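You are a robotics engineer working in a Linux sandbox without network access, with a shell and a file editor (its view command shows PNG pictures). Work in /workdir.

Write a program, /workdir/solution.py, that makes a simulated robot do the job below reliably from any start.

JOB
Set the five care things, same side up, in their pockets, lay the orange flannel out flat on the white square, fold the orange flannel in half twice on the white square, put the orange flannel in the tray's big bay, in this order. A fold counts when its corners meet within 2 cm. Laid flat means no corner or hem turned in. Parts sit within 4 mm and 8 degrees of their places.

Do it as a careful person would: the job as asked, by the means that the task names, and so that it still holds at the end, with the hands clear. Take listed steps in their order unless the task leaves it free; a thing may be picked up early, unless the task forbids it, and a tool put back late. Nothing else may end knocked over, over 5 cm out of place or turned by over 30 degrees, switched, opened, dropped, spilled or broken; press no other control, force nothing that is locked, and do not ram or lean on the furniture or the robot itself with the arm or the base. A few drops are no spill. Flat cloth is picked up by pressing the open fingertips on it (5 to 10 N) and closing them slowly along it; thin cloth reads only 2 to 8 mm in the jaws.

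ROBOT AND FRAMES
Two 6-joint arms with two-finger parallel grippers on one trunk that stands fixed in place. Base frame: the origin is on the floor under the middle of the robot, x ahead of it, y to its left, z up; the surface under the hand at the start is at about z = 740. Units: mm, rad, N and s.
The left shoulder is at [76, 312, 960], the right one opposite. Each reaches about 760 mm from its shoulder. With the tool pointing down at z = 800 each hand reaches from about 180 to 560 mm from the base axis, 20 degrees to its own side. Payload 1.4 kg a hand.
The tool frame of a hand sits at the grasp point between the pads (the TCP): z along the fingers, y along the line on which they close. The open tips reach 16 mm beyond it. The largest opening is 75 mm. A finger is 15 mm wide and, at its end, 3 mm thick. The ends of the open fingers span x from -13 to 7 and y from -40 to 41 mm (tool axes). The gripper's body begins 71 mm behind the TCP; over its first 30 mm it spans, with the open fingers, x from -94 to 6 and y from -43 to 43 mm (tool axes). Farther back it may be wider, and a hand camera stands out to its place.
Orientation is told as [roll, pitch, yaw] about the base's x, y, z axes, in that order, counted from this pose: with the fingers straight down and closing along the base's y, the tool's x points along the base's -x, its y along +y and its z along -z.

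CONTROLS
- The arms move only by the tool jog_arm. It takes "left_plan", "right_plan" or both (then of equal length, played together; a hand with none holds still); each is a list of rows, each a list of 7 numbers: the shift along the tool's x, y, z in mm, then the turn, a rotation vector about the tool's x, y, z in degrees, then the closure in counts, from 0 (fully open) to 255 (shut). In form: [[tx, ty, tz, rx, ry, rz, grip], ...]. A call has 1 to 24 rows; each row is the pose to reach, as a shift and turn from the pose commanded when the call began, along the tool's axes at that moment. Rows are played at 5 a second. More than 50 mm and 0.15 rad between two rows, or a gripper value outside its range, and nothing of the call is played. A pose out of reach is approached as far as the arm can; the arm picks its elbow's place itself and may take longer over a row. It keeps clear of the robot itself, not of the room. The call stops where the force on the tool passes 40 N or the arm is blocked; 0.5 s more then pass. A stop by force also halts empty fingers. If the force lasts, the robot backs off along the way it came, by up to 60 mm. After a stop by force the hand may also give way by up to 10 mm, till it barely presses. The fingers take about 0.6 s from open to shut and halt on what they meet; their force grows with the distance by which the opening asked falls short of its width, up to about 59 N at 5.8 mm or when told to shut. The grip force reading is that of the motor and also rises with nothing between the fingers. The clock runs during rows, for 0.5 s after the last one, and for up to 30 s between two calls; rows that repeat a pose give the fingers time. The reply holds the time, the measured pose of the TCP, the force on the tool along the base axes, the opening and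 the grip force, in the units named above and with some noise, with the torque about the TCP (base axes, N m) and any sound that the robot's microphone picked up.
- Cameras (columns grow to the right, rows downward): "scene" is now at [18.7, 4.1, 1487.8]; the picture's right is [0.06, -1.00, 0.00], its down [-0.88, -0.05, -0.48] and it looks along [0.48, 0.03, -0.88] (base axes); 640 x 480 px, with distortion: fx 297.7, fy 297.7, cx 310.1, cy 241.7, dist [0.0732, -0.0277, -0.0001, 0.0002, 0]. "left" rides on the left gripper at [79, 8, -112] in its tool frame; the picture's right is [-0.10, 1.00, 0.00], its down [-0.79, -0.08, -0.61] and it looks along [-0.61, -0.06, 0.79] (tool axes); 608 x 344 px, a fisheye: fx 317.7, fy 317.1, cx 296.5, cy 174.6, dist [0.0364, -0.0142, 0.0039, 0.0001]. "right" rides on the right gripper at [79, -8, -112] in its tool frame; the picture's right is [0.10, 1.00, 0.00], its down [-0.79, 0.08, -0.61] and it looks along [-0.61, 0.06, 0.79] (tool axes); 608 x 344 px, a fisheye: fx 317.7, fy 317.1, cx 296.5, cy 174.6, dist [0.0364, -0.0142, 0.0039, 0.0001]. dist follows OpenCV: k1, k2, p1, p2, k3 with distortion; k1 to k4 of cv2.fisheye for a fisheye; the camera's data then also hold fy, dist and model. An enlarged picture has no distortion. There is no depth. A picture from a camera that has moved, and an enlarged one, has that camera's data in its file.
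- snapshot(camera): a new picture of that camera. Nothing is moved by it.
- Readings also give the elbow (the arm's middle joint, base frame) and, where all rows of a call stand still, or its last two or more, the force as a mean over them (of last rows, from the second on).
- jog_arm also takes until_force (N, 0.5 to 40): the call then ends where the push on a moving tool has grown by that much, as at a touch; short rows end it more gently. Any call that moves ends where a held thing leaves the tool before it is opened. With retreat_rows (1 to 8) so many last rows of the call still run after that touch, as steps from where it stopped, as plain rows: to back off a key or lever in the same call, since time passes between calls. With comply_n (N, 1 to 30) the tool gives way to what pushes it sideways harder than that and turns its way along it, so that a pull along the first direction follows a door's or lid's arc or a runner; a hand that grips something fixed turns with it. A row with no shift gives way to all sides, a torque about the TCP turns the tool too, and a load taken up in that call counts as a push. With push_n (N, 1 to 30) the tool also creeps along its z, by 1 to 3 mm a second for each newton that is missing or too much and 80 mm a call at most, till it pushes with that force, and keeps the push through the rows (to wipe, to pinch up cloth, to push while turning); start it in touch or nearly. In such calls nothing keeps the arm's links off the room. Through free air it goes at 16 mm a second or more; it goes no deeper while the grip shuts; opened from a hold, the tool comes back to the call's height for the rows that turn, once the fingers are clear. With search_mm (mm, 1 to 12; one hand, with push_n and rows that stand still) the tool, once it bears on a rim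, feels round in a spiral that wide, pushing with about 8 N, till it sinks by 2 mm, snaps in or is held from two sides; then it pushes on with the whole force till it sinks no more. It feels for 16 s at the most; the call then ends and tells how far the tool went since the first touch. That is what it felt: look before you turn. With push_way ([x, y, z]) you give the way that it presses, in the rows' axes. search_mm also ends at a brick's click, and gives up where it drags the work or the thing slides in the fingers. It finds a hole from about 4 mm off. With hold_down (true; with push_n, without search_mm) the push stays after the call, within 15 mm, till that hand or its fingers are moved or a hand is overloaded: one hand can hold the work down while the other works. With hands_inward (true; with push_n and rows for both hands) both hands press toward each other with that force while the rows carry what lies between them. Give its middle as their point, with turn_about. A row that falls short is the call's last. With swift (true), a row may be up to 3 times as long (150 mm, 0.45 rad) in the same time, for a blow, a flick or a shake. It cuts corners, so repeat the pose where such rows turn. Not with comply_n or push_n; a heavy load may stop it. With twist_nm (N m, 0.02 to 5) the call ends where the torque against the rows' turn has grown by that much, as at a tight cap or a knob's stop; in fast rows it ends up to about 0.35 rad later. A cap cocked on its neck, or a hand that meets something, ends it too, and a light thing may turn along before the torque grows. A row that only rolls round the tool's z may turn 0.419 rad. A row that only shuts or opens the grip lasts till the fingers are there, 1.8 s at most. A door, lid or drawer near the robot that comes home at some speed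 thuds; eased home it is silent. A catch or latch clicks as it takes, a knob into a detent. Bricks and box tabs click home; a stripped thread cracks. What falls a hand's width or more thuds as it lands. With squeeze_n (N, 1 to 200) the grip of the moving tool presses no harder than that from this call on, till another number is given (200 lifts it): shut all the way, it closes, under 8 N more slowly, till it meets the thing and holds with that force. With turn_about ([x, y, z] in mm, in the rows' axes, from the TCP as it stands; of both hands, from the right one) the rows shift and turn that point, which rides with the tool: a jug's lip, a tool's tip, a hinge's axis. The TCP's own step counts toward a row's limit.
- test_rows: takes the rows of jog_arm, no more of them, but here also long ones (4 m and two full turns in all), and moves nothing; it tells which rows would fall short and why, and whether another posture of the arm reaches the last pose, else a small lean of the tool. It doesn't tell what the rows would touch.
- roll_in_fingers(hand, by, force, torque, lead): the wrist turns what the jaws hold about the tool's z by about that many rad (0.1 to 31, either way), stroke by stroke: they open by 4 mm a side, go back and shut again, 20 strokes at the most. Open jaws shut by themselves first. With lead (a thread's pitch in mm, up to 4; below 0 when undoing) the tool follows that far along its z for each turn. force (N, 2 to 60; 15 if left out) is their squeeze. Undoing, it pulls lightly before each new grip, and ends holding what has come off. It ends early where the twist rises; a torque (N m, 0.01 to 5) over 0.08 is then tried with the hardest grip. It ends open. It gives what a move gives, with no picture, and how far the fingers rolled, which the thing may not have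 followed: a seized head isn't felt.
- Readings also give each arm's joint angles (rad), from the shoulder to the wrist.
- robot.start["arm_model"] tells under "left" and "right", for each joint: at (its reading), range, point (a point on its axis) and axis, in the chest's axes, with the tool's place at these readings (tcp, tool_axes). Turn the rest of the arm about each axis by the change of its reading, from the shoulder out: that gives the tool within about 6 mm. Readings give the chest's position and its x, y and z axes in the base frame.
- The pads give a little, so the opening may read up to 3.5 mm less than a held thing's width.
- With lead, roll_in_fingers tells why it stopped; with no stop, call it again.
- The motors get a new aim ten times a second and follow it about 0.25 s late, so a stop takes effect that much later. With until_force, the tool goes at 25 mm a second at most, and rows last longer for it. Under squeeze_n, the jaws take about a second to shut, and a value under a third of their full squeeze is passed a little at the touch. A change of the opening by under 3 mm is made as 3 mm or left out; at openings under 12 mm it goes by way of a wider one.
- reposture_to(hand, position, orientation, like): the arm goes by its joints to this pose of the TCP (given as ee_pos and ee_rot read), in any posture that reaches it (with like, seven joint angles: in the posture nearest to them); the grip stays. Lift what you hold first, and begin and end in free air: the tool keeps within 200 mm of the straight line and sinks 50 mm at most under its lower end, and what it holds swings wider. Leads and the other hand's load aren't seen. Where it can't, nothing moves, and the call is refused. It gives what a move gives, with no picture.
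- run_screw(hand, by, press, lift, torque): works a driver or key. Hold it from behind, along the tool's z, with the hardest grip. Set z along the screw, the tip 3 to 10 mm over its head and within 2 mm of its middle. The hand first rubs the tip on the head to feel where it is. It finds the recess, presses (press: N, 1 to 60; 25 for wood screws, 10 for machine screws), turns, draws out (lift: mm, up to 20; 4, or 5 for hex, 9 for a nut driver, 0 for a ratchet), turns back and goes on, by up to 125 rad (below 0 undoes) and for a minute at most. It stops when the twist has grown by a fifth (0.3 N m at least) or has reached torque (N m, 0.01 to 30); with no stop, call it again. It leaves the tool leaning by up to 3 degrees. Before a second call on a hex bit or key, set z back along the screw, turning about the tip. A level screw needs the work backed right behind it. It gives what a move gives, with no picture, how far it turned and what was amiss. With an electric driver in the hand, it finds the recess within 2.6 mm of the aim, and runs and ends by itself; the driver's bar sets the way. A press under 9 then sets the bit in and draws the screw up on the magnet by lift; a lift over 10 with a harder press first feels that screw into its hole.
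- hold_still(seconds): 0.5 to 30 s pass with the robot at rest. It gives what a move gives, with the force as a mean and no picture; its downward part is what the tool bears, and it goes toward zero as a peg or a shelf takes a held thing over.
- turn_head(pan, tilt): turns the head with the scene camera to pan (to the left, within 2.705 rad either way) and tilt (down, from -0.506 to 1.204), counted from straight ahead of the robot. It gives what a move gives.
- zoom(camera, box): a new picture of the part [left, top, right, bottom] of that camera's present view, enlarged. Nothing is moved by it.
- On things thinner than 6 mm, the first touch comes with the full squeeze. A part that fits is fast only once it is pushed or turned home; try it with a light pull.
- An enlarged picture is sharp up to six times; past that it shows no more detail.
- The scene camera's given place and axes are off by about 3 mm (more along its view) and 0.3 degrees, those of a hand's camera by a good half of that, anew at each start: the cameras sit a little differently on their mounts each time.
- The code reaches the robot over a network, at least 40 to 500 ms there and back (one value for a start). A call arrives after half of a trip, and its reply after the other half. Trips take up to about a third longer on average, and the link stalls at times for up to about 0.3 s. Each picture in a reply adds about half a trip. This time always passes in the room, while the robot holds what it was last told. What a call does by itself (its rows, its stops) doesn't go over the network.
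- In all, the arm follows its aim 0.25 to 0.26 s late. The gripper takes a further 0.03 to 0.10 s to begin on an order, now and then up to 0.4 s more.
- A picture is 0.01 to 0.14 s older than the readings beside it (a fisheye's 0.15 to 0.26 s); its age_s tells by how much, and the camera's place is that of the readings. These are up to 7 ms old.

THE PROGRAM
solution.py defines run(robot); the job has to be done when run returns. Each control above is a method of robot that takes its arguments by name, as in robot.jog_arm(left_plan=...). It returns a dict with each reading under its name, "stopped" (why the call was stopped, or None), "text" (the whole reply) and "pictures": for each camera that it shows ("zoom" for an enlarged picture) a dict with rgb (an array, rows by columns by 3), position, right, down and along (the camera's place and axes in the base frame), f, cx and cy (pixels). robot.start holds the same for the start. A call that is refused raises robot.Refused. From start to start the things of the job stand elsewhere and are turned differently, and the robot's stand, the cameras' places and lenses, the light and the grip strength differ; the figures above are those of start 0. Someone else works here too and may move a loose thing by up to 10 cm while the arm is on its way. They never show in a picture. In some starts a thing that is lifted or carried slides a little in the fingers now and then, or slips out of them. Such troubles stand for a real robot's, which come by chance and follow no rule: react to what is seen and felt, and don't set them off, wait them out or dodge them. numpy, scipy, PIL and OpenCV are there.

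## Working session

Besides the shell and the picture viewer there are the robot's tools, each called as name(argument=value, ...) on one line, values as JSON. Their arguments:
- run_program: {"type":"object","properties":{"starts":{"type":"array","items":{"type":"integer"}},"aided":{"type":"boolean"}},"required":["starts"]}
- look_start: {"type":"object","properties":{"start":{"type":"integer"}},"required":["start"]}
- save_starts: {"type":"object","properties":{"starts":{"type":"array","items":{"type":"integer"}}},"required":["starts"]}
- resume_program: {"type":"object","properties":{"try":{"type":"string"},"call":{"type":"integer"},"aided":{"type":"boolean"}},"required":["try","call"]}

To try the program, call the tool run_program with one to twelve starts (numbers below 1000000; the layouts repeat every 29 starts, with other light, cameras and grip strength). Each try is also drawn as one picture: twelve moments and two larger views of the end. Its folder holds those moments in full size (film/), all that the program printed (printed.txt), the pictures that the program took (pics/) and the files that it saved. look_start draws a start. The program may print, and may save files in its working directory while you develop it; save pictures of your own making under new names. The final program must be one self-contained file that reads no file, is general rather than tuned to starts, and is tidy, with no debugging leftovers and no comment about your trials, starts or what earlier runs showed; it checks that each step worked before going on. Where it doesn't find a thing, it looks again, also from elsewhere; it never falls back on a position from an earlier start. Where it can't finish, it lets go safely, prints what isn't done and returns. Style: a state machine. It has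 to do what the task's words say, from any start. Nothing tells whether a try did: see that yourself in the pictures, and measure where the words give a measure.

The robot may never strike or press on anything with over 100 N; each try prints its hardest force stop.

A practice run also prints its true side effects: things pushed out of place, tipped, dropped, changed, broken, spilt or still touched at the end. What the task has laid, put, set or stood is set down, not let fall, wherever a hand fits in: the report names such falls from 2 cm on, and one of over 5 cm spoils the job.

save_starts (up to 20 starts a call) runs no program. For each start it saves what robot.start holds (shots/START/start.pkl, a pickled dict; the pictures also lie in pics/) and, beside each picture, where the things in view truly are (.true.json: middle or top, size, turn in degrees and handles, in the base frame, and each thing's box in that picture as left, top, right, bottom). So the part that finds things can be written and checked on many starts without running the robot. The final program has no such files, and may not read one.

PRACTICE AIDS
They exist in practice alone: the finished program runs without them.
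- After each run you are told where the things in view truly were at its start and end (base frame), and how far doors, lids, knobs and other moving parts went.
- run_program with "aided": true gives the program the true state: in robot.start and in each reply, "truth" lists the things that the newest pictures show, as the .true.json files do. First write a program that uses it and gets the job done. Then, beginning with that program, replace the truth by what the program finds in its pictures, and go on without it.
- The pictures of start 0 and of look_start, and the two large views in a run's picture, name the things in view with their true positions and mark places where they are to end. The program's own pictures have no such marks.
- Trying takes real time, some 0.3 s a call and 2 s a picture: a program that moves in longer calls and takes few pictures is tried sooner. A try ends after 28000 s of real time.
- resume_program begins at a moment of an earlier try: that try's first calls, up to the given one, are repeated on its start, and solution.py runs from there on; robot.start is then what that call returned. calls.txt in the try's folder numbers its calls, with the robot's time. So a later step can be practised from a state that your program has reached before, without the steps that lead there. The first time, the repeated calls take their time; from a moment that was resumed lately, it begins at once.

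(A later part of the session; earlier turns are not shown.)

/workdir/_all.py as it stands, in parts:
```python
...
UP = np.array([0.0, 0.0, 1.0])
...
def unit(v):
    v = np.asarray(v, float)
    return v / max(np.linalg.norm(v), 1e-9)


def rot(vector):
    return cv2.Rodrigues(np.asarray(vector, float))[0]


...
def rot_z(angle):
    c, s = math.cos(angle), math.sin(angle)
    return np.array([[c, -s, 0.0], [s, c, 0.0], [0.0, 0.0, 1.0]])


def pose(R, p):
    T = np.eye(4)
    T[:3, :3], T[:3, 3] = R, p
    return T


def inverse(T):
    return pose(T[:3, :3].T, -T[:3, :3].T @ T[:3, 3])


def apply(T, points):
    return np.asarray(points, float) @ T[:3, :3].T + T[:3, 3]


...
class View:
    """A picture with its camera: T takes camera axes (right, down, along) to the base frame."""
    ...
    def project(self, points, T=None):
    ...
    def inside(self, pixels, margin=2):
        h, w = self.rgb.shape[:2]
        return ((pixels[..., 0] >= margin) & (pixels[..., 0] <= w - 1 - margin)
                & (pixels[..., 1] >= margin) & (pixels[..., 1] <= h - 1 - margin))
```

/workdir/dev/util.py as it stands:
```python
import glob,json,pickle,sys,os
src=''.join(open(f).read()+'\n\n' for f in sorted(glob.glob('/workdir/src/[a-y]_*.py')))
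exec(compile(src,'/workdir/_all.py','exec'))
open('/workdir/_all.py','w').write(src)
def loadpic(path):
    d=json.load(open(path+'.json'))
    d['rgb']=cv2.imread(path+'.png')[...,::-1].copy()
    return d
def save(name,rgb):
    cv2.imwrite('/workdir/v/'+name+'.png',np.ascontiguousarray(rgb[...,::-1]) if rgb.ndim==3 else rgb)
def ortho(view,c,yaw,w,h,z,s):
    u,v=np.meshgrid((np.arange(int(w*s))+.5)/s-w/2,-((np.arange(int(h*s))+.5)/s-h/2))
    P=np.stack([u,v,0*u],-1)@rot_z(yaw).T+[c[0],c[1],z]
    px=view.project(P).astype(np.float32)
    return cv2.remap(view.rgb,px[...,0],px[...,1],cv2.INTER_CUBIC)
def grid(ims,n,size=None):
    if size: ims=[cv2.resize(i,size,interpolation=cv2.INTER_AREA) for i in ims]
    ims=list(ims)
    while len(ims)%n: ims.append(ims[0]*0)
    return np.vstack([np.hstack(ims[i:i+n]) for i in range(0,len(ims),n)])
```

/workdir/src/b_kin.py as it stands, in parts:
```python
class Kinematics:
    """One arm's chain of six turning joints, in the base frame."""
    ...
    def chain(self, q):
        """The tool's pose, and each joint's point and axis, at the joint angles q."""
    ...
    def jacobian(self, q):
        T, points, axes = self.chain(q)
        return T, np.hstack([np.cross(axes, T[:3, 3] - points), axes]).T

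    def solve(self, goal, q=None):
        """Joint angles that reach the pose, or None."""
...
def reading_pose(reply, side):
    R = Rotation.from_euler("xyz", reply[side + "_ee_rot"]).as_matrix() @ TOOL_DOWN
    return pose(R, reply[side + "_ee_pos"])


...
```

run_program(starts=[0,23,13], aided=true)

```text
start 0: the program ran to its end; ended at 168 s after 120 calls; force stops 0; side effects: none; picture: runs/005_start0/film.png
truly, at the start (base frame, mm): wooden care tray middle [550.0, -190.0, 751.0], turned 153.0 degrees; small wax tin middle [418.0, 399.0, 753.0], turned -83.0 degrees; crepe eraser middle [727.0, -449.0, 754.0], turned 77.0 degrees; small wax tin middle [494.0, -426.0, 753.0], turned 133.0 degrees; cream jar middle [551.0, 378.0, 764.0], turned -99.0 degrees; welt brush middle [682.0, 381.0, 758.0], turned 80.0 degrees; orange flannel middle [468.0, 167.0, 749.0], its own corners [[376.0, 80.0, 741.0], [512.0, 12.0, 743.0], [565.0, 255.0, 741.0], [421.0, 317.0, 741.0]], 57% lying open; white square top [397.0, 180.0, 740.0], turned -90.0 degrees; tray's big bay top [609.0, -220.0, 745.0], turned 153.0 degrees
truly, at the end (base frame, mm): wooden care tray middle [550.0, -190.0, 751.0], turned 153.0 degrees; small wax tin middle [418.0, 399.0, 753.0], turned -83.0 degrees; crepe eraser middle [727.0, -449.0, 754.0], turned 77.0 degrees; small wax tin middle [494.0, -426.0, 753.0], turned 133.0 degrees; cream jar middle [551.0, 378.0, 764.0], turned -99.0 degrees; welt brush middle [682.0, 381.0, 758.0], turned 80.0 degrees; orange flannel middle [468.0, 167.0, 749.0], its own corners [[376.0, 80.0, 741.0], [512.0, 12.0, 743.0], [565.0, 255.0, 741.0], [421.0, 317.0, 741.0]], 57% lying open; white square top [397.0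, 180.0, 740.0], turned -90.0 degrees; tray's big bay top [609.0, -220.0, 745.0], turned 153.0 degrees
  0.004 -0.007  0.009  0.012] [-0.6  0.1 -0.4] [0.03 0.07 0.01]
29 None (array([1. , 0.7, 1.5]), array([ 0.53, -0.93,  1.66])) (array([-0. ,  0.5,  1.5]), array([ 0.35, -0.51,  0.44])) [ 0.001 -0.012  0.018 -0.016 -0.004 -0.008] [-0.4  0.3 -0.4] [0.02 0.03 0.04]
30 None (array([-3.4,  4.4,  3.1]), array([ 0.98,  0.51, -1.55])) (array([-0.4,  2.4,  2. ]), array([ 0.18,  0.02, -0.59])) [ 0.003  0.001 -0.012  0.013 -0.004  0.015] [0.4 0.2 0.3] [ 0.11 -0.1  -0.05]
31 None (array([ 3.1, -0.9, -2.5]), array([-0.66, -0.47,  1.3 ])) (array([ 0.7,  0.1, -2.2]), array([-0.32,  0.1 ,  0.74])) [ 0.002  0.008 -0.006 -0.001  0.007 -0.009] [-0.1 -0.6 -0.1] [-0.12 -0.01 -0.12]
32 None (array([ 0.1, -1.2,  1.3]), array([-1.14, -0.32, -1.66])) (array([-0.4, -0.6,  1.6]), array([-0.55, -0.26, -0.58])) [ 0.003 -0.013  0.014 -0.004  0.012  0.013] [-0.3  0.1  0.5] [-0.06  0.01 -0.01]
33 None (array([-10. ,   1.2,  -4.3]), array([ 0.77,  2.31, -1.53])) (array([-2.8,  0.9, -2.7]), array([ 0.41,  0.6 , -0.56])) [ 0.001  0.004  0.006  0.003 -0.003  0.015] [-0.8  0.3 -0.6] [ 0.06  0.09 -0.05]
34 None (array([10.4, -0.1,  2.4]), array([ 0.26, -2.82,  1.71])) (array([ 1.3, -0.9,  1.4]), array([ 0.05, -0.54,  0.53])) [-0.001 -0.013  0.02  -0.02  -0.001 -0.01 ] [0.1 0.3 0.1] [ 0.01 -0.11 -0.02]
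35 None (array([ 1.3, -1.3, -1.3]), array([-0.44,  0.25, -2.11])) (array([ 0.5, -0.8, -1.4]), array([-0.43,  0.14, -0.72])) [ 0.002  0.002  0.001 -0.006  0.009  0.014] [-0.4 -0.   0.1] [-0.03  0.03  0.03]
36 None (array([1.7, 1.4, 1.5]), array([ 0.38, -0.91,  1.36])) (array([0.6, 0.7, 1.7]), array([ 0.01, -0.55,  0.5 ])) [ 0.001 -0.008  0.007 -0.009 -0.002 -0.006] [-0.2  0.2 -0.1] [ 0.06 -0.02 -0.05]
37 None (array([ 3.2, -2.3, -0.9]), array([-0.75,  0.16, -1.89])) (array([ 2. , -0.9, -1.2]), array([-0.48,  0.2 , -0.48])) [ 0.004  0.007 -0.    -0.011  0.012  0.013] [-0.5 -0.3 -0.3] [ 0.04  0.   -0.12]
38 None (array([-4.3, -1.4, -1. ]), array([-1.21,  0.46,  0.59])) (array([-1.6, -1.2, -0. ]), array([-0.72,  0.06,  0.05])) [ 0.002 -0.007  0.008  0.     0.009 -0.005] [0.  0.6 0.5] [ 0.12 -0.08  0.05]
39 None (array([ 3.4,  2.4, -0.2]), array([ 0.42, -1.04,  2.42])) (array([ 0.1,  0.7, -0.6]), array([ 0.22, -0.4 ,  0.78])) [ 0.001 -0.006  0.011 -0.015 -0.003 -0.01 ] [-0.1  0.   0.4] [-0.06 -0.02 -0.12]
40 None (array([2. , 1.6, 0.4]), array([ 0.35, -0.66, -1.84])) (array([0.4, 1.5, 0.8]), array([ 0.46, -0.3 , -0.66])) [-0.001 -0.007  0.006 -0.007 -0.01   0.009] [-0.4 -0.2  0.3] [ 0.04 -0.03 -0.01]

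start 23: the program ran to its end; ended at 157 s after 120 calls; force stops 0; side effects: none; picture: runs/005_start23/film.png
truly, at the start (base frame, mm): wooden care tray middle [415.0, -196.0, 751.0], turned 179.0 degrees; small wax tin middle [336.0, 368.0, 753.0], turned 161.0 degrees; crepe eraser middle [580.0, -559.0, 754.0], turned -166.0 degrees; small wax tin middle [702.0, -380.0, 753.0], turned 12.0 degrees; cream jar middle [523.0, 405.0, 764.0], turned 134.0 degrees; welt brush middle [696.0, 422.0, 758.0], turned -103.0 degrees; orange flannel middle [541.0, 135.0, 749.0], its own corners [[448.0, 49.0, 741.0], [583.0, -20.0, 743.0], [638.0, 222.0, 741.0], [496.0, 286.0, 741.0]], 57% lying open; white square top [397.0, 130.0, 740.0], turned -90.0 degrees; tray's big bay top [481.0, -196.0, 745.0], turned 179.0 degrees
truly, at the end (base frame, mm): wooden care tray middle [415.0, -196.0, 751.0], turned 179.0 degrees; small wax tin middle [336.0, 368.0, 753.0], turned 161.0 degrees; crepe eraser middle [580.0, -559.0, 754.0], turned -166.0 degrees; small wax tin middle [702.0, -380.0, 753.0], turned 12.0 degrees; cream jar middle [523.0, 405.0, 764.0], turned 134.0 degrees; welt brush middle [696.0, 422.0, 758.0], turned -103.0 degrees; orange flannel middle [541.0, 135.0, 749.0], its own corners [[448.0, 49.0, 741.0], [583.0, -20.0, 743.0], [638.0, 222.0, 741.0], [496.0, 286.0, 741.0]], 57% lying open; white square top [397.0, 130.0, 740.0], turned -90.0 degrees; tray's big bay top [481.0, -196.0, 745.0], turned 179.0 degrees
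09  0.005  0.012] [-0.7 -0.1 -0.2] [ 0.01  0.09 -0.04]
29 None (array([ 0.6,  1.6, -1. ]), array([0.44, 0.06, 0.98])) (array([-1.2,  0.3, -0.6]), array([0.28, 0.12, 0.07])) [ 0.    -0.004  0.007 -0.007 -0.005 -0.002] [0.3 0.1 0. ] [ 0.02 -0.03 -0.01]
30 None (array([-0. , -4.4, -1.8]), array([-1.86, -0.38, -0.87])) (array([-0.4, -0.5, -0.7]), array([-0.38, -0.06, -0.63])) [ 0.004 -0.002  0.004 -0.001  0.007  0.014] [-0.   0.3  0.1] [ 0.03 -0.07  0.05]
31 None (array([-2.1,  2. ,  2.5]), array([ 0.62,  0.31, -1.13])) (array([-0.5,  1. ,  2.3]), array([ 0.61,  0.07, -0.44])) [-0.001 -0.005 -0.003  0.009 -0.01   0.006] [-0.3  0.2 -0.1] [-0.03  0.08  0.05]
32 None (array([ 2.8, -1.2, -2.4]), array([-0.34, -1.08,  1.59])) (array([-0.2, -1. , -1.4]), array([-0.34, -0.25,  0.47])) [ 0.001 -0.001  0.006 -0.006  0.009 -0.006] [ 0.3 -0.1 -0.1] [-0.05 -0.04 -0.03]
33 None (array([ 0.8, -0.3,  0.3]), array([-0.71, -0.09, -1.81])) (array([-0.6, -0.8, -0. ]), array([-0.62, -0.29, -0.44])) [ 0.002 -0.009  0.016 -0.015  0.011  0.01 ] [ 0.1 -0.5 -0.5] [ 0.01 -0.03  0.06]
34 None (array([1.1, 1. , 1.2]), array([ 0.51, -0.46,  1.73])) (array([-0.4,  0.5,  1.3]), array([ 0.29, -0.2 ,  0.29])) [-0.001 -0.008  0.007 -0.004 -0.002 -0.004] [-0.2 -0.6 -0.3] [-0.08  0.01 -0.08]
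35 None (array([-2.6, -2.7, -0.4]), array([-1.17,  0.06, -1.54])) (array([-2.4, -1.7, -0.2]), array([-0.57, -0.  , -0.35])) [ 0.001 -0.009  0.014 -0.003  0.01   0.007] [ 0.  -0.4  0.1] [ 0.01 -0.06 -0.06]
36 None (array([-5.4,  1.3, -1.3]), array([ 0.31,  1.11, -0.99])) (array([-3.3,  1.1, -0.2]), array([ 0.07,  0.45, -0.21])) [ 0.006 -0.006  0.003  0.011  0.001  0.011] [-0.1  0.2 -0.1] [ 0.06  0.04 -0.02]
37 None (array([ 4.6, -1.3,  1.6]), array([-0.08, -1.55,  1.67])) (array([-0.5, -1.9,  1.2]), array([-0.11, -0.29,  0.58])) [-0.002 -0.009  0.01  -0.008  0.002 -0.011] [ 0.1  0.4 -0.2] [-0.03 -0.04 -0.07]
38 None (array([-0.2, -0.5, -1.6]), array([-0.09, -0.61, -1.73])) (array([ 0.3, -0.8, -1. ]), array([-0.19, -0.35, -0.31])) [ 0.001 -0.002  0.008 -0.01   0.006  0.006] [-0.3  0.3 -0. ] [-0.02  0.02 -0.02]
39 None (array([-2.5, -0.4, -1.8]), array([-0.  ,  0.72,  0.73])) (array([-3.1, -0.7, -2.3]), array([0.12, 0.67, 0.64])) [-0.     0.002  0.007 -0.    -0.005 -0.012] [-0.1  0.2 -0.1] [-0.05  0.05  0.  ]
40 None (array([ 2.7, -1.6, -0.6]), array([-0.62, -0.15, -2.03])) (array([ 2. , -1.3, -0.8]), array([-0.6 , -0.32, -0.38])) [ 0.002  0.001  0.002 -0.013  0.013  0.011] [-0.  -0.2  0.1] [-0.03 -0.07 -0.14]

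start 13: the program ran to its end; ended at 183 s after 120 calls; force stops 0; side effects: none; picture: runs/005_start13/film.png
truly, at the start (base frame, mm): wooden care tray middle [493.0, -165.0, 751.0], turned -156.0 degrees; small wax tin middle [672.0, 387.0, 753.0], turned 102.0 degrees; crepe eraser middle [744.0, -374.0, 754.0], turned 64.0 degrees; small wax tin middle [438.0, -421.0, 753.0], turned -173.0 degrees; cream jar middle [372.0, 411.0, 764.0], turned 15.0 degrees; welt brush middle [428.0, 522.0, 758.0], turned -73.0 degrees; orange flannel middle [541.0, 185.0, 749.0], its own corners [[448.0, 99.0, 741.0], [583.0, 30.0, 743.0], [638.0, 272.0, 741.0], [496.0, 336.0, 741.0]], 57% lying open; white square top [397.0, 180.0, 740.0], turned -90.0 degrees; tray's big bay top [554.0, -138.0, 745.0], turned -156.0 degrees
truly, at the end (base frame, mm): wooden care tray middle [493.0, -165.0, 751.0], turned -156.0 degrees; small wax tin middle [672.0, 387.0, 753.0], turned 102.0 degrees; crepe eraser middle [744.0, -374.0, 754.0], turned 64.0 degrees; small wax tin middle [438.0, -421.0, 753.0], turned -173.0 degrees; cream jar middle [372.0, 411.0, 764.0], turned 15.0 degrees; welt brush middle [428.0, 522.0, 758.0], turned -73.0 degrees; orange flannel middle [541.0, 185.0, 749.0], its own corners [[448.0, 99.0, 741.0], [583.0, 30.0, 743.0], [638.0, 272.0, 741.0], [496.0, 336.0, 741.0]], 57% lying open; white square top [397.0, 180.0, 740.0], turned -90.0 degrees; tray's big bay top [554.0, -138.0, 745.0], turned -156.0 degrees
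-0.002  0.002 -0.009  0.012  0.008] [ 0.2 -0.2  0.3] [ 0.04 -0.09 -0.  ]
29 None (array([ 1.1,  3.5, -1.8]), array([0.42, 0.1 , 2.73])) (array([ 0.4,  1.5, -1.6]), array([ 0.3 , -0.3 ,  0.67])) [ 0.002 -0.002  0.012 -0.02  -0.007 -0.009] [-0.4  0.3 -0.2] [0.08 0.06 0.06]
30 None (array([ 4.2, -2.3,  0.3]), array([-0.41, -1.48,  1.74])) (array([ 1.5, -2.2,  0.7]), array([-0.3 , -0.63,  0.72])) [-0.002 -0.006  0.004 -0.005  0.01  -0.013] [-0.   0.1  0.5] [ 0.03 -0.01 -0.1 ]
31 None (array([ 1.8, -0.5, -0.1]), array([-0.74, -0.07, -1.92])) (array([ 1.1,  0. , -0.2]), array([-0.54, -0.26, -0.57])) [ 0.002 -0.003  0.001 -0.009  0.012  0.014] [ 0.3 -0.6  0.5] [ 0.02 -0.06 -0.08]
32 None (array([0.7, 2.1, 0.2]), array([ 0.82, -0.04,  0.91])) (array([-0.8,  0.9,  0.2]), array([0.55, 0.22, 0.51])) [-0.    -0.011  0.016 -0.016 -0.009 -0.013] [0.  0.3 0.1] [ 0.02  0.01 -0.01]
33 None (array([-1.1, -5.2, -4. ]), array([-2.17,  0.11, -0.74])) (array([-1.6, -2.1, -3.5]), array([-0.73,  0.36, -0.6 ])) [-0.     0.001  0.011  0.     0.01   0.011] [ 0.2 -0.4  0. ] [-0.01  0.02 -0.05]
34 None (array([-3.6,  2.9,  2.4]), array([ 0.99,  0.83, -1.5 ])) (array([-1.1,  1.4,  1.7]), array([ 0.54,  0.39, -0.53])) [-0.001 -0.    -0.009  0.014 -0.01   0.009] [0.3 0.1 0.5] [-0.   -0.08  0.03]
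35 None (array([ 6.1,  0.1, -1.2]), array([-0.68, -1.09, -1.7 ])) (array([ 0.3, -1.3, -2.6]), array([-0.84,  0.03, -0.41])) [ 0.001 -0.002  0.013 -0.012  0.013  0.012] [-0.2 -0.4  0. ] [ 0.04  0.05 -0.11]
36 None (array([0.5, 1.1, 0.4]), array([ 0.72, -0.44,  1.86])) (array([-0.6,  0.8,  0.7]), array([ 0.49, -0.26,  0.72])) [-0.    -0.01   0.014 -0.012 -0.006 -0.011] [-0.3 -0.2 -0.1] [-0.02  0.06 -0.13]
37 None (array([-0.7, -3.4,  1. ]), array([-1.14, -0.01, -1.66])) (array([-1.1, -2.2,  1. ]), array([-0.55,  0.05, -0.58])) [-0.001 -0.007  0.006  0.005  0.009  0.009] [-0.1 -0.1  0.1] [-0.03  0.05 -0.  ]
38 None (array([-7.8, -0.1, -2.7]), array([ 0.51,  2.17, -1.25])) (array([-2. ,  0.2, -1.2]), array([ 0.34,  0.77, -0.18])) [-0.004  0.003 -0.003  0.012 -0.007  0.004] [-0.1 -0.7  0.2] [ 0.01 -0.03 -0.12]
39 None (array([8.3, 0.2, 2.7]), array([-0.07, -2.04,  1.92])) (array([ 2.2, -0.6,  1.9]), array([-0.33, -0.42,  0.84])) [-0.001 -0.001 -0.006 -0.001  0.004 -0.016] [-0.1 -0.6  0.2] [ 0.06  0.04 -0.06]
40 None (array([1.8, 0. , 0.4]), array([-0.11, -0.72, -1.04])) (array([1.7, 0.1, 1. ]), array([-0.3 , -0.56, -0.3 ])) [ 0.001  0.002 -0.008 -0.002  0.007  0.008] [0.2 0.2 0.4] [ 0.13 -0.04 -0.1 ]
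```

```bash
cd /workdir; cat > dev/t3.py <<'EOF'
from util import *
def things(d): 
    t=d['truth']; return t['things'] if isinstance(t,dict) else t
start,log=pickle.load(open('/workdir/runs/005_start0/log.pkl','rb'))
tr=things(start)[0]
Tt=pose(rot_z(np.radians(tr['yaw'])),[*tr['centre'][:2],762])
ims=[]
for name,k,r,c in log:
    if name=='snapshot':
        v=View(r['pictures']['right']); im=v.rgb.copy()
        for x0,x1,y0,y1 in[(-166,166,-110,110),(-158,26,-102,102),(114,151,43,96),(113,152,-95,20)]:
            C=np.array([[x0,y0,0],[x1,y0,0],[x1,y1,0],[x0,y1,0],[x0,y0,0]])
            P=np.vstack([np.linspace(C[i],C[i+1],30) for i in range(4)])
            cv2.polylines(im,[v.project(apply(Tt,P)).astype(np.int32)],True,(0,255,0))
        ims.append(im)
save('o',grid(ims[:6],2))
print(type(start['truth']), r['truth'] if 0 else '')
EOF
cd dev; python3 t3.py
```

```text
<class 'list'> 
```

View /workdir/v/o.png

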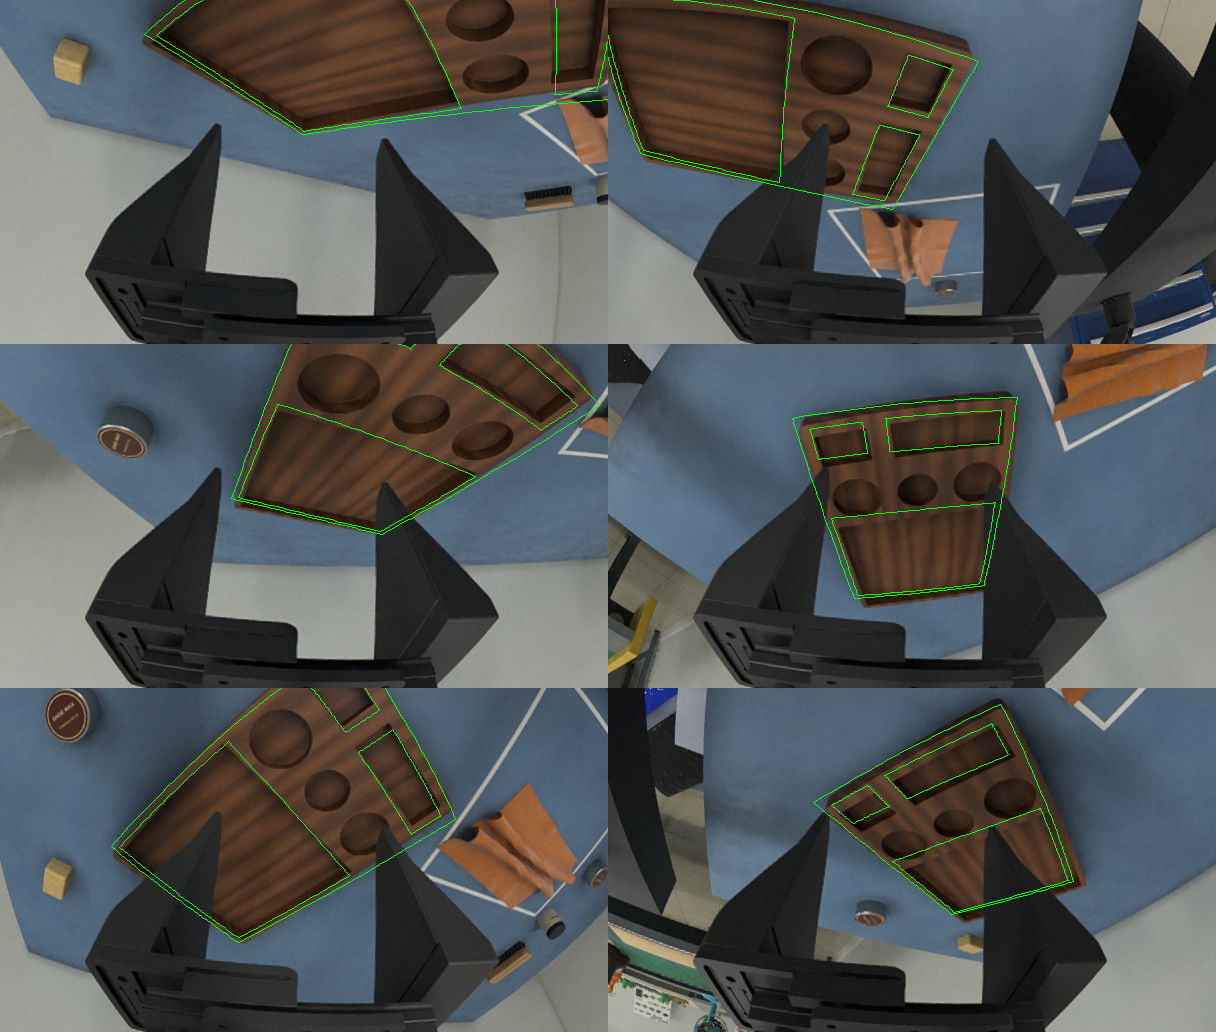

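```bash
cd /workdir; cat > src/c_edges.py <<'EOF'
class Edges:
    """Sample points along a thing's edges. Across each edge, the feature named by `kind` falls
    toward the side that `out` points to."""

    def __init__(self, points=None, tangents=None, out=None, kind=None):
        self.points = np.zeros((0, 3)) if points is None else np.asarray(points, float)
        shape = self.points.shape
        self.tangents = np.zeros(shape) if tangents is None else np.broadcast_to(tangents, shape)
        self.out = np.zeros(shape) if out is None else np.broadcast_to(out, shape)
        self.kind = np.broadcast_to(0 if kind is None else kind, shape[:1])

    def __add__(self, other):
        return Edges(*[np.concatenate([getattr(self, k), getattr(other, k)])
                       for k in ("points", "tangents", "out", "kind")])

    def __getitem__(self, keep):
        return Edges(self.points[keep], self.tangents[keep], self.out[keep], self.kind[keep])

    def __len__(self):
        return len(self.points)

    def moved(self, T):
        R = T[:3, :3].T
        return Edges(apply(T, self.points), self.tangents @ R, self.out @ R, self.kind)

    def flipped(self):
        return Edges(self.points, self.tangents, -self.out, self.kind)


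WARM, BRIGHT, ANY = 0, 1, 2


def circle_edges(x, y, z, radius, kind, step=3.0):
    a = np.linspace(0, 2 * math.pi, max(12, int(2 * math.pi * radius / step)), endpoint=False)
    out = np.stack([np.cos(a), np.sin(a), 0 * a], 1)
    return Edges(out * radius + [x, y, z], np.cross(UP, out), out, kind)


def line_edges(a, b, out, kind, step=3.0):
    a, b = np.asarray(a, float), np.asarray(b, float)
    n = max(2, int(np.linalg.norm(b - a) / step))
    return Edges(a + (b - a) * ((np.arange(n) + 0.5) / n)[:, None], unit(b - a), out, kind)


def box_edges(x, y, z, length, width, kind, trim=2.0, step=3.0):
    edges = Edges()
    a, b = length / 2, width / 2
    for s in (-1, 1):
        edges += line_edges([x + s * a, y - b + trim, z], [x + s * a, y + b - trim, z], [s, 0, 0], kind, step)
        edges += line_edges([x - a + trim, y + s * b, z], [x + a - trim, y + s * b, z], [0, s, 0], kind, step)
    return edges


def features(view):
    """Warmth (red against blue) and log brightness of a picture."""
    if not hasattr(view, "layers"):
        rgb = cv2.GaussianBlur(view.rgb.astype(np.float32), (0, 0), 0.6) + 6.0
        warm = (rgb[..., 0] - rgb[..., 2]) / (rgb[..., 0] + rgb[..., 2])
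        view.layers = np.dstack([warm, np.log(rgb.mean(2))])
    return view.layers


def sample(image, pixels, border=cv2.BORDER_REPLICATE):
    flat = np.ascontiguousarray(pixels, np.float32).reshape(-1, 2)
    spare = -len(flat) % 1000
    flat = np.vstack([flat, np.zeros((spare, 2), np.float32)]).reshape(-1, 1000, 2)
    values = cv2.remap(image, flat, None, cv2.INTER_LINEAR, borderMode=border)
    values = values.reshape(-1, *image.shape[2:])
    return values[:len(values) - spare].reshape(*pixels.shape[:-1], *image.shape[2:])


def match_edges(view, edges, reach, hidden=None, T=None):
    """Where each sample's edge lies in the picture, within about `reach` pixels:
    the samples in sight, their target pixels, their normals and their weights (0 to 1)."""
    px = view.project(edges.points, T)
    along = view.project(edges.points + 0.5 * edges.tangents, T) - px
    along /= np.maximum(np.linalg.norm(along, axis=1, keepdims=True), 1e-9)
    normal = along[:, ::-1] * [1, -1]
    side = ((view.project(edges.points + 0.5 * edges.out, T) - px) * normal).sum(1)
    normal *= np.where(side < 0, -1, 1)[:, None]
    keep = view.inside(px, 4)
    if hidden is not None and keep.any():
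        keep &= sample(hidden, px) == 0
    if not keep.any():
        return edges[keep], px[keep], normal[keep], np.zeros(0)
    edges, px, along, normal = edges[keep], px[keep], along[keep], normal[keep]
    step = max(0.5, reach / 8)
    offsets = np.arange(-24, 25) * step if reach > 2 else np.arange(-14, 15) * step
    line = px[:, None] + normal[:, None] * offsets[None, :, None]
    profile = sum(sample(features(view), line + along[:, None] * t) for t in (-1.6, 0, 1.6)) / 3
    fall = -ndimage.gaussian_filter1d(profile, 1.3, axis=1, order=1, mode="nearest") * 4
    strength = np.where((edges.kind == WARM)[:, None], fall[..., 0] / 0.10, fall[..., 1] / 0.10)
    strength = np.where((edges.kind == ANY)[:, None], np.hypot(fall[..., 0] / 0.10, fall[..., 1] / 0.15), strength)
    strength = np.maximum(strength, 0)
    left, middle, right = strength[:, :-2], strength[:, 1:-1], strength[:, 2:]
    peak = (middle > left) & (middle >= right)
    if hidden is not None:
        peak &= sample(hidden, line[:, 1:-1]) == 0
    peak &= view.inside(line[:, 1:-1], 2)
    where = offsets[1:-1] + step * 0.5 * (left - right) / np.minimum(left - 2 * middle + right, -1e-6) * peak
    vote = peak * middle ** 2 / (1 + middle ** 2) * np.exp(-0.5 * (where / reach) ** 2)
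    best = (vote * (1 + np.minimum(middle, 4))).argmax(1)
    rows = np.arange(len(best))
    return edges, px + normal * where[rows, best][:, None], normal, vote[rows, best]


def fit_edges(views, place, x, prior, reaches, noise=1.0):
    """Fit the numbers x so that edges lie on their pictures.

    views: (view, function of the thing's pose and the camera's pose giving its edges, mask or None).
    place(x, i): the thing's pose and the camera's pose for view i.
    prior(x): residuals that hold x near what was expected.
    Gives x, its information matrix, the share of samples matched and their number."""
    x = np.array(x, float)
    info, share, count = np.zeros((len(x), len(x))), 0.0, 0
    for reach in reaches:
        found = []
        for i, (view, model, hidden) in enumerate(views):
            thing, camera = place(x, i)
            edges, target, normal, weight = match_edges(view, model(thing, camera).moved(thing), reach, hidden, camera)
            found.append((apply(inverse(thing), edges.points), target, normal, weight))

        def misfit(y):
            parts = []
            for i, (points, target, normal, _) in enumerate(found):
                thing, camera = place(y, i)
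                parts.append(((views[i][0].project(apply(thing, points), camera) - target) * normal).sum(1))
            return np.concatenate(parts)

        weight = np.concatenate([f[3] for f in found])
        count = len(weight)
        if count == 0:
            return x, info, 0.0, 0
        r, p = misfit(x), prior(x)
        steps = np.eye(len(x)) * 1e-4
        J = np.stack([(misfit(x + s) - r) / 1e-4 for s in steps], 1)
        P = np.stack([(prior(x + s) - p) / 1e-4 for s in steps], 1)
        scale = max(0.5 * reach, 0.5)
        change = np.zeros(len(x))
        for _ in range(4):
            w = weight / (1 + ((r + J @ change) / scale) ** 2) / max(noise, scale) ** 2
            info = J.T @ (J * w[:, None])
            change = -np.linalg.solve(info + P.T @ P + 1e-9 * np.eye(len(x)), J.T @ (w * r) + P.T @ p)
        x = x + change
        share = float(np.mean((np.abs(r + J @ change) < max(1.2, reach)) & (weight > 0.2)))
    return x, info, share, count


def nudged(T, x, about=None):
    """The pose T shifted by x[:3] and turned by x[3:] about a point (its own origin if none)."""
    about = T[:3, 3] if about is None else about
    R = rot(x[3:6])
    return pose(R @ T[:3, :3], about + R @ (T[:3, 3] - about) + x[:3])
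EOF
cat > dev/t4.py <<'EOF'
from util import *
import sys
def tray_model(thing,camera):
    z=22
    e=Edges()
    for x,y,r in[(66,69,28.2),(66,0,22.8),(66,-69,28.2)]: e+=circle_edges(x,y,z,r,BRIGHT).flipped()
    for x,y,l,w in[(-66,0,184,204),(133,69.4,37,53),(133,-37.4,39,115)]: e+=box_edges(x,y,z,l,w,BRIGHT).flipped()
    eye=apply(inverse(thing),camera[:3,3])
    o=box_edges(0,0,z,332,220,WARM,9)
    near=((eye-o.points)*o.out).sum(1)>0
    o.points[near,2]=0
    return e+o
def draw(im,v,e,T=None,col=(0,255,0),k=1):
    for p in v.project(e.points,T):
        if np.all(np.abs(p)<3000): cv2.circle(im,(int(round((p[0]+.5)*k-.5)),int(round((p[1]+.5)*k-.5))),1,col,-1)
if __name__=='__main__':
  res={}
  for run in sys.argv[1:]:
    start,log=pickle.load(open(f'/workdir/runs/{run}/log.pkl','rb'))
    tr=start['truth'][0]
    Tt=pose(rot_z(np.radians(tr['yaw'])),[*tr['centre'][:2],740])
    pics=[r['pictures']['right']['rgb'] for n,k,r,c in log if n=='snapshot']
    m=np.percentile(np.array(pics).mean(3),85,axis=0)<75
    m[:110]=0
    hid=cv2.dilate(m.astype(np.uint8),np.ones((7,7),np.uint8))*255
    ims=[];out=[]
    for name,k,r,c in log:
        if name=='hold_still': last=r
        if name=='snapshot':
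            v=View(r['pictures']['right']); Tr=reading_pose(last,'right')
            t=time.time()
            x,info,share,cnt=fit_edges([(v,tray_model,hid)],lambda x,i:(Tt,nudged(v.T,x,Tr[:3,3])),np.zeros(6),lambda x:x/np.array([8,8,8,.08,.08,.08]),[16,12,8,6,4,3,2,1.5,1,1])
            sd=np.sqrt(np.diag(np.linalg.inv(info+1e-6*np.eye(6))))
            q=np.array(last['right_joint angles'])[[0,1,3,4,5,6]]
            if len(ims)<12: print(len(ims),np.round(x[:3],1),np.round(np.degrees(x[3:]),2),round(share,2),cnt,np.round(sd[:3],2),np.round(np.degrees(sd[3:]),2),round(time.time()-t,2))
            out.append((q,Tr,x,info,share,cnt,c['right'],v.T))
            im=v.rgb.copy(); C=nudged(v.T,x,Tr[:3,3]); draw(im,v,tray_model(Tt,C).moved(Tt),C); ims.append(im)
    res[run]=(start,out)
  pickle.dump(res,open('/workdir/dev/cal.pkl','wb'))
  save('o',grid(ims[:6],2))
EOF
cd dev; python3 t4.py 005_start0 005_start23 005_start13
```

```text
0 [-1.1 -2.4 -0.3] [ 2.88  0.66 -0.44] 0.99 462 [0.23 0.27 0.18] [0.06 0.07 0.08] 0.04
1 [-0.9 -0.9 -0.6] [ 2.25  0.94 -2.34] 1.0 599 [0.16 0.22 0.3 ] [0.07 0.06 0.05] 0.04
2 [-0.8 -4.  -1.7] [ 2.88  0.56 -1.05] 0.92 635 [0.18 0.23 0.29] [0.07 0.07 0.07] 0.04
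3 [-1.4 -4.8 -0.4] [ 2.04  1.14 -1.96] 0.97 647 [0.37 0.52 0.4 ] [0.13 0.1  0.06] 0.04
4 [ 1.6 -1.1 -0.6] [ 2.15  0.54 -2.43] 1.0 694 [0.27 0.34 0.32] [0.1  0.09 0.05] 0.05
5 [-1.9 -4.7 -1. ] [ 2.13  0.97 -2.55] 0.93 687 [0.38 0.34 0.54] [0.11 0.1  0.06] 0.05
6 [ 0.5 -1.2 -0.1] [ 2.38  0.57 -2.29] 0.99 695 [0.27 0.27 0.33] [0.07 0.09 0.05] 0.05
7 [-1.1 -5.7 -2.8] [ 2.61  0.62 -1.37] 1.0 314 [0.41 0.94 0.47] [0.29 0.09 0.11] 0.03
8 [ 0.1 -5.2 -1.2] [ 2.66  0.56 -1.48] 1.0 264 [0.88 0.7  0.24] [0.17 0.18 0.11] 0.03
9 [-0.4  1.4 -0.1] [ 2.37  0.42 -2.27] 1.0 608 [0.34 0.33 0.36] [0.08 0.07 0.07] 0.04
10 [ 0.  -2.2  3.3] [ 2.26  1.17 -1.73] 1.0 482 [0.15 0.24 0.2 ] [0.11 0.04 0.08] 0.04
11 [-0.1 -1.1 -2.1] [ 2.28  0.07 -2.81] 0.98 618 [0.28 0.27 0.25] [0.08 0.07 0.06] 0.04
0 [-2.4  0.1 -1.4] [ 1.91 -0.11 -2.05] 0.98 397 [0.34 0.3  0.31] [0.09 0.1  0.12] 0.04
1 [-0.2  0.8 -1.6] [ 1.6  -0.63 -2.29] 0.89 606 [0.17 0.26 0.19] [0.08 0.05 0.06] 0.05
2 [-1.9  1.  -1.6] [ 0.51 -0.51 -2.82] 0.99 622 [0.22 0.52 0.31] [0.15 0.07 0.05] 0.05
3 [-2.8  0.7  1.4] [ 0.07  0.09 -2.78] 0.97 639 [0.25 0.45 0.6 ] [0.17 0.08 0.05] 0.05
4 [ 1.6 -0.3 -1.1] [ 1.24 -1.01 -2.47] 0.99 372 [0.53 0.65 0.49] [0.14 0.15 0.16] 0.04
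5 [ 2.1  0.7 -0.6] [ 0.18 -0.05 -2.68] 0.9 640 [0.23 0.22 0.33] [0.1  0.07 0.05] 0.05
6 [ 1.8  1.  -0.5] [ 0.16 -0.2  -2.8 ] 0.99 541 [0.19 0.23 0.33] [0.12 0.08 0.05] 0.04
7 [ 0.2  1.2 -1.4] [ 1.18 -0.66 -2.32] 1.0 336 [0.26 0.46 0.27] [0.13 0.11 0.12] 0.03
8 [-3.2 -1.7 -0.8] [ 0.45  0.03 -2.72] 1.0 636 [0.28 0.3  0.43] [0.08 0.07 0.06] 0.04
9 [-2.6 -2.8 -0.7] [ 0.59  0.81 -2.34] 0.95 438 [0.15 0.29 0.19] [0.1  0.05 0.09] 0.04
10 [-2.6 -2.9 -0.9] [ 0.45 -0.67 -2.95] 0.97 663 [0.24 0.22 0.41] [0.11 0.08 0.05] 0.05
11 [ 3.9 -0.4 -2.1] [ 0.72 -1.05 -2.69] 0.94 684 [0.19 0.17 0.22] [0.06 0.05 0.05] 0.05
0 [-7.  -1.   6.6] [ 1.67 -1.94 -1.3 ] 0.98 400 [0.35 0.5  0.31] [0.15 0.08 0.09] 0.04
1 [-3.7 -3.8  4.3] [ 0.49 -1.68 -2.11] 0.97 623 [0.19 0.37 0.28] [0.11 0.06 0.06] 0.05
2 [-5.6  1.4  5.6] [ 1.53 -2.58 -1.56] 0.93 686 [0.15 0.23 0.2 ] [0.07 0.06 0.05] 0.05
3 [-4.6  6.   7.4] [ 0.82 -1.87 -2.18] 0.96 685 [0.35 0.48 0.69] [0.11 0.11 0.08] 0.05
4 [-4.   0.9  3.5] [ 0.41 -2.39 -1.88] 1.0 579 [0.27 0.45 0.26] [0.12 0.08 0.05] 0.05
5 [-4.4 11.6  0.5] [ 0.75 -2.69 -1.92] 0.91 811 [0.38 0.41 0.53] [0.07 0.09 0.07] 0.05
6 [-3.8 -2.2  3.8] [ 0.53 -2.02 -1.91] 0.97 706 [0.26 0.35 0.27] [0.11 0.07 0.05] 0.05
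7 [-4.8  4.5  4.2] [ 1.44 -2.84 -1.47] 1.0 514 [0.38 0.53 0.24] [0.09 0.08 0.1 ] 0.04
8 [-3.9  3.4  3.4] [ 0.19 -2.04 -1.77] 0.89 707 [0.26 0.19 0.24] [0.07 0.07 0.05] 0.05
9 [-2.9  2.9  1.7] [-0.03 -2.05 -1.8 ] 0.95 530 [0.2  0.18 0.29] [0.09 0.09 0.06] 0.04
10 [-4.7  3.5  4.7] [ 1.   -2.43 -1.61] 1.0 419 [0.22 0.39 0.17] [0.1  0.08 0.08] 0.04
11 [-2.7 -3.9  5.4] [ 0.03 -1.66 -1.74] 0.91 671 [0.29 0.37 0.48] [0.11 0.07 0.06] 0.05
```

View /workdir/v/o.png

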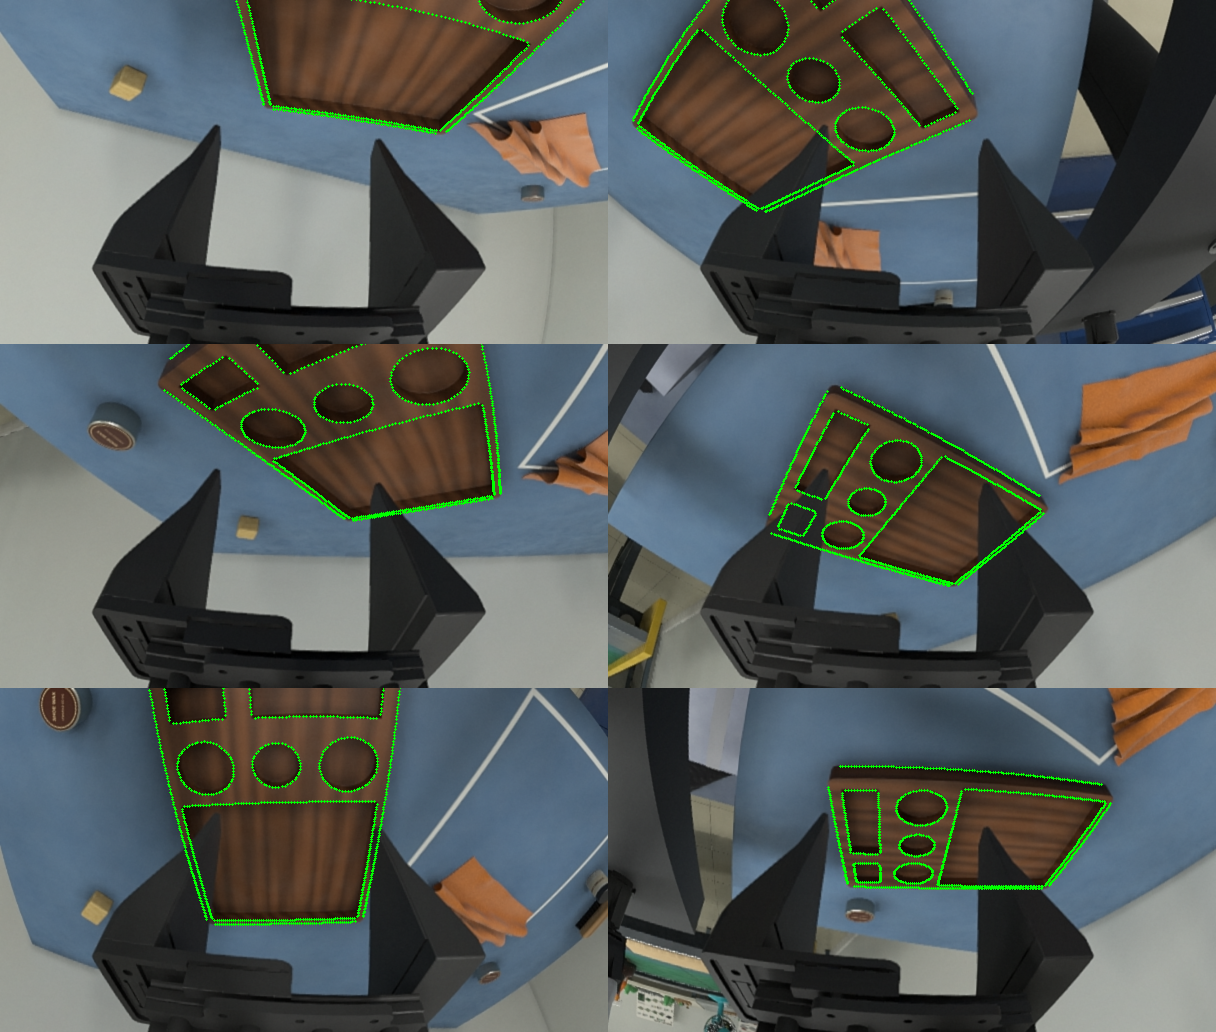

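```bash
cd /workdir; cat > dev/t5.py <<'EOF'
from util import *
np.set_printoptions(suppress=True,linewidth=200,precision=2)
res=pickle.load(open('cal.pkl','rb'))
def grav(kin,q):
    T,P,A=kin.chain(q)
    masses=[(1.2,(P[1]+P[2])/2,1),(1.0,(P[2]+P[3])/2,2),(0.4,P[4],3),(0.8,P[5]+T[:3,2]*40,5)]
    tau=np.zeros(6)
    for m,c,j in masses:
        for i in range(j+1): tau[i]+=np.cross((c-P[i])/1000,[0,0,-9.8*m])@A[i]
    return tau
for run,(start,out) in res.items():
    kin=Kinematics(start,'right')
    out=[o for o in out if o[4]>0.8 and o[5]>250]
    qc=[kin.solve(o[6],o[0]) for o in out]
    qs=[kin.solve(o[1],o[0]) for o in out]
    qs=[o[0] if a is None else a for a,o in zip(qs,out)]
    lag=np.array([np.zeros(6) if c is None else q-c for q,c in zip(qs,qc)])
    G=np.array([grav(kin,q) for q in qs])
    Js=[kin.jacobian(q)[1] for q in qs]
    tray=np.array(start['truth'][0]['centre'])
    def design(i,terms):
        o=out[i]; J=Js[i]; R=o[1][:3,:3]; p=o[1][:3,3]
        cols=[J]
        if 'cam' in terms: cols.append(np.block([[R,0*R],[0*R,R]]))
        if 'base' in terms:
            d=p-tray; S=np.array([[0,d[2],-d[1]],[-d[2],0,d[0]],[d[1],-d[0],0]])
            cols.append(np.block([[np.eye(3),S],[0*R,np.eye(3)]]))
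        if 'grav' in terms: cols.append(J[:,1:5]*G[i][1:5])
        if 'lag' in terms: cols.append(J*np.tanh(lag[i]/0.003))
        if 'gain' in terms: cols.append(J*(qs[i]-np.mean(qs,0)))
        return np.hstack(cols)
    pri={'cam':[2,2,2,.015,.015,.015],'base':[1,1,1,.001,.001,.006],'grav':[.02]*4,'lag':[.02]*6,'gain':[.03]*6}
    print(run,len(out))
    for terms in[[],['cam','base'],['cam','base','grav'],['cam','base','grav','lag'],['cam','base','grav','lag','gain']]:
        A=[design(i,terms) for i in range(len(out))]
        pr=np.concatenate([[.05]*6]+[pri[t] for t in terms])
        W=[np.linalg.inv(np.linalg.inv(o[3])*2+np.diag([.3,.3,.3,.002,.002,.002])**2) for o in out]
        H=sum(a.T@w@a for a,w in zip(A,W))+np.diag(pr**-2.)
        b=sum(a.T@w@o[2] for a,w,o in zip(A,W,out))
        th=np.linalg.solve(H,b)
        r=np.array([o[2]-a@th for a,o in zip(A,out)])
        r[:,3:]=np.degrees(r[:,3:])
        print(' ',terms,'rms',r.std(0))
        if len(terms)>=4:
            print('     off',np.degrees(th[:6]),'cam',th[6:9],np.degrees(th[9:12]),'base',th[12:15],np.degrees(th[15:18]),'grav',np.degrees(th[18:22]),'lag',np.degrees(th[22:28]),'gain',th[28:]*100)
    dq=np.array([np.linalg.lstsq(J*np.array([1,1,1,200,200,200])[:,None],o[2]*np.array([1,1,1,200,200,200]),rcond=None)[0] for J,o in zip(Js,out)])
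    print('  dq sd',np.degrees(dq.std(0)),'mean',np.degrees(dq.mean(0)))
EOF
cd dev; python3 t5.py
```

```text
005_start0 40
  [] rms [1.31 2.04 0.59 0.24 0.19 0.14]
  ['cam', 'base'] rms [0.57 1.03 0.47 0.18 0.16 0.13]
  ['cam', 'base', 'grav'] rms [0.51 1.04 0.42 0.17 0.12 0.12]
  ['cam', 'base', 'grav', 'lag'] rms [0.53 0.97 0.38 0.16 0.11 0.12]
     off [-1.29 -0.42  0.53 -0.48 -2.63  1.34] cam [-1.85 -1.19  0.3 ] [ 0.11 -0.1   0.29] base [ 0.94 -0.33  1.3 ] [-0.13 -0.08  0.53] grav [0.02 0.07 0.45 0.37] lag [0.13 0.05 0.02 0.01 0.03 0.03] gain []
  ['cam', 'base', 'grav', 'lag', 'gain'] rms [0.46 0.96 0.38 0.16 0.11 0.11]
     off [-1.29 -0.71  0.38 -0.39 -2.63  1.36] cam [-2.01 -1.23  0.66] [ 0.12 -0.09  0.3 ] base [ 1.26 -0.28  1.22] [-0.13 -0.1   0.55] grav [0.05 0.11 0.46 0.37] lag [0.15 0.05 0.03 0.01 0.03 0.02] gain [0.41 0.16 0.33 0.19 0.06 0.06]
  dq sd [0.31 0.51 0.88 0.55 0.29 0.32] mean [-1.42 -0.05  0.18  0.02 -2.55  0.93]
005_start23 38
  [] rms [1.   1.47 0.95 0.31 0.12 0.13]
  ['cam', 'base'] rms [0.56 0.77 0.68 0.23 0.15 0.13]
  ['cam', 'base', 'grav'] rms [0.44 0.74 0.62 0.22 0.14 0.13]
  ['cam', 'base', 'grav', 'lag'] rms [0.44 0.74 0.61 0.21 0.12 0.12]
     off [-0.66 -0.54  0.29 -0.49 -0.41  2.3 ] cam [1.45 1.47 2.13] [-0.01 -0.23 -0.  ] base [-0.29 -0.21  1.37] [-0.02 -0.11  0.08] grav [ 0.06 -0.01  0.63  0.14] lag [ 0.01  0.06  0.02  0.01  0.08 -0.04] gain []
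  ['cam', 'base', 'grav', 'lag', 'gain'] rms [0.44 0.73 0.61 0.21 0.12 0.12]
     off [-0.66 -0.37  0.15 -0.45 -0.42  2.31] cam [1.42 1.48 2.22] [-0.   -0.24 -0.  ] base [-0.13 -0.17  1.43] [-0.02 -0.11  0.09] grav [ 0.03  0.03  0.53 -0.49] lag [ 0.01  0.06  0.02  0.01  0.08 -0.03] gain [ 0.09  0.4  -0.03 -0.17 -0.65  0.04]
  dq sd [0.36 0.27 0.36 0.26 0.32 0.37] mean [-0.53 -0.4   0.81 -0.8  -0.32  2.33]
005_start13 40
  [] rms [2.37 3.98 3.37 0.33 0.14 0.18]
  ['cam', 'base'] rms [0.57 1.09 0.75 0.19 0.15 0.16]
  ['cam', 'base', 'grav'] rms [0.51 1.07 0.69 0.17 0.14 0.15]
  ['cam', 'base', 'grav', 'lag'] rms [0.48 1.01 0.65 0.16 0.13 0.15]
     off [-0.01 -0.47  0.01 -1.93  0.03  1.91] cam [ 2.15  0.12 -2.91] [-0.08 -0.41  0.16] base [-8.41 -2.77  1.51] [-0.23 -0.23  0.13] grav [ 0.05 -0.01  0.6   0.16] lag [0.07 0.06 0.03 0.   0.1  0.  ] gain []
  ['cam', 'base', 'grav', 'lag', 'gain'] rms [0.47 1.   0.67 0.16 0.13 0.15]
     off [-0.01 -0.3   0.24 -2.04  0.02  1.92] cam [ 2.09  0.13 -2.69] [-0.08 -0.41  0.15] base [-7.96 -2.63  1.8 ] [-0.23 -0.23  0.14] grav [ 0.02 -0.02  0.75 -0.16] lag [ 0.07  0.05  0.03  0.    0.11 -0.  ] gain [ 0.28  0.42 -0.02  0.17 -0.29  0.04]
  dq sd [0.82 1.16 2.66 1.65 0.47 0.88] mean [ 0.24 -3.08  3.8  -2.67  0.32  2.15]
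```

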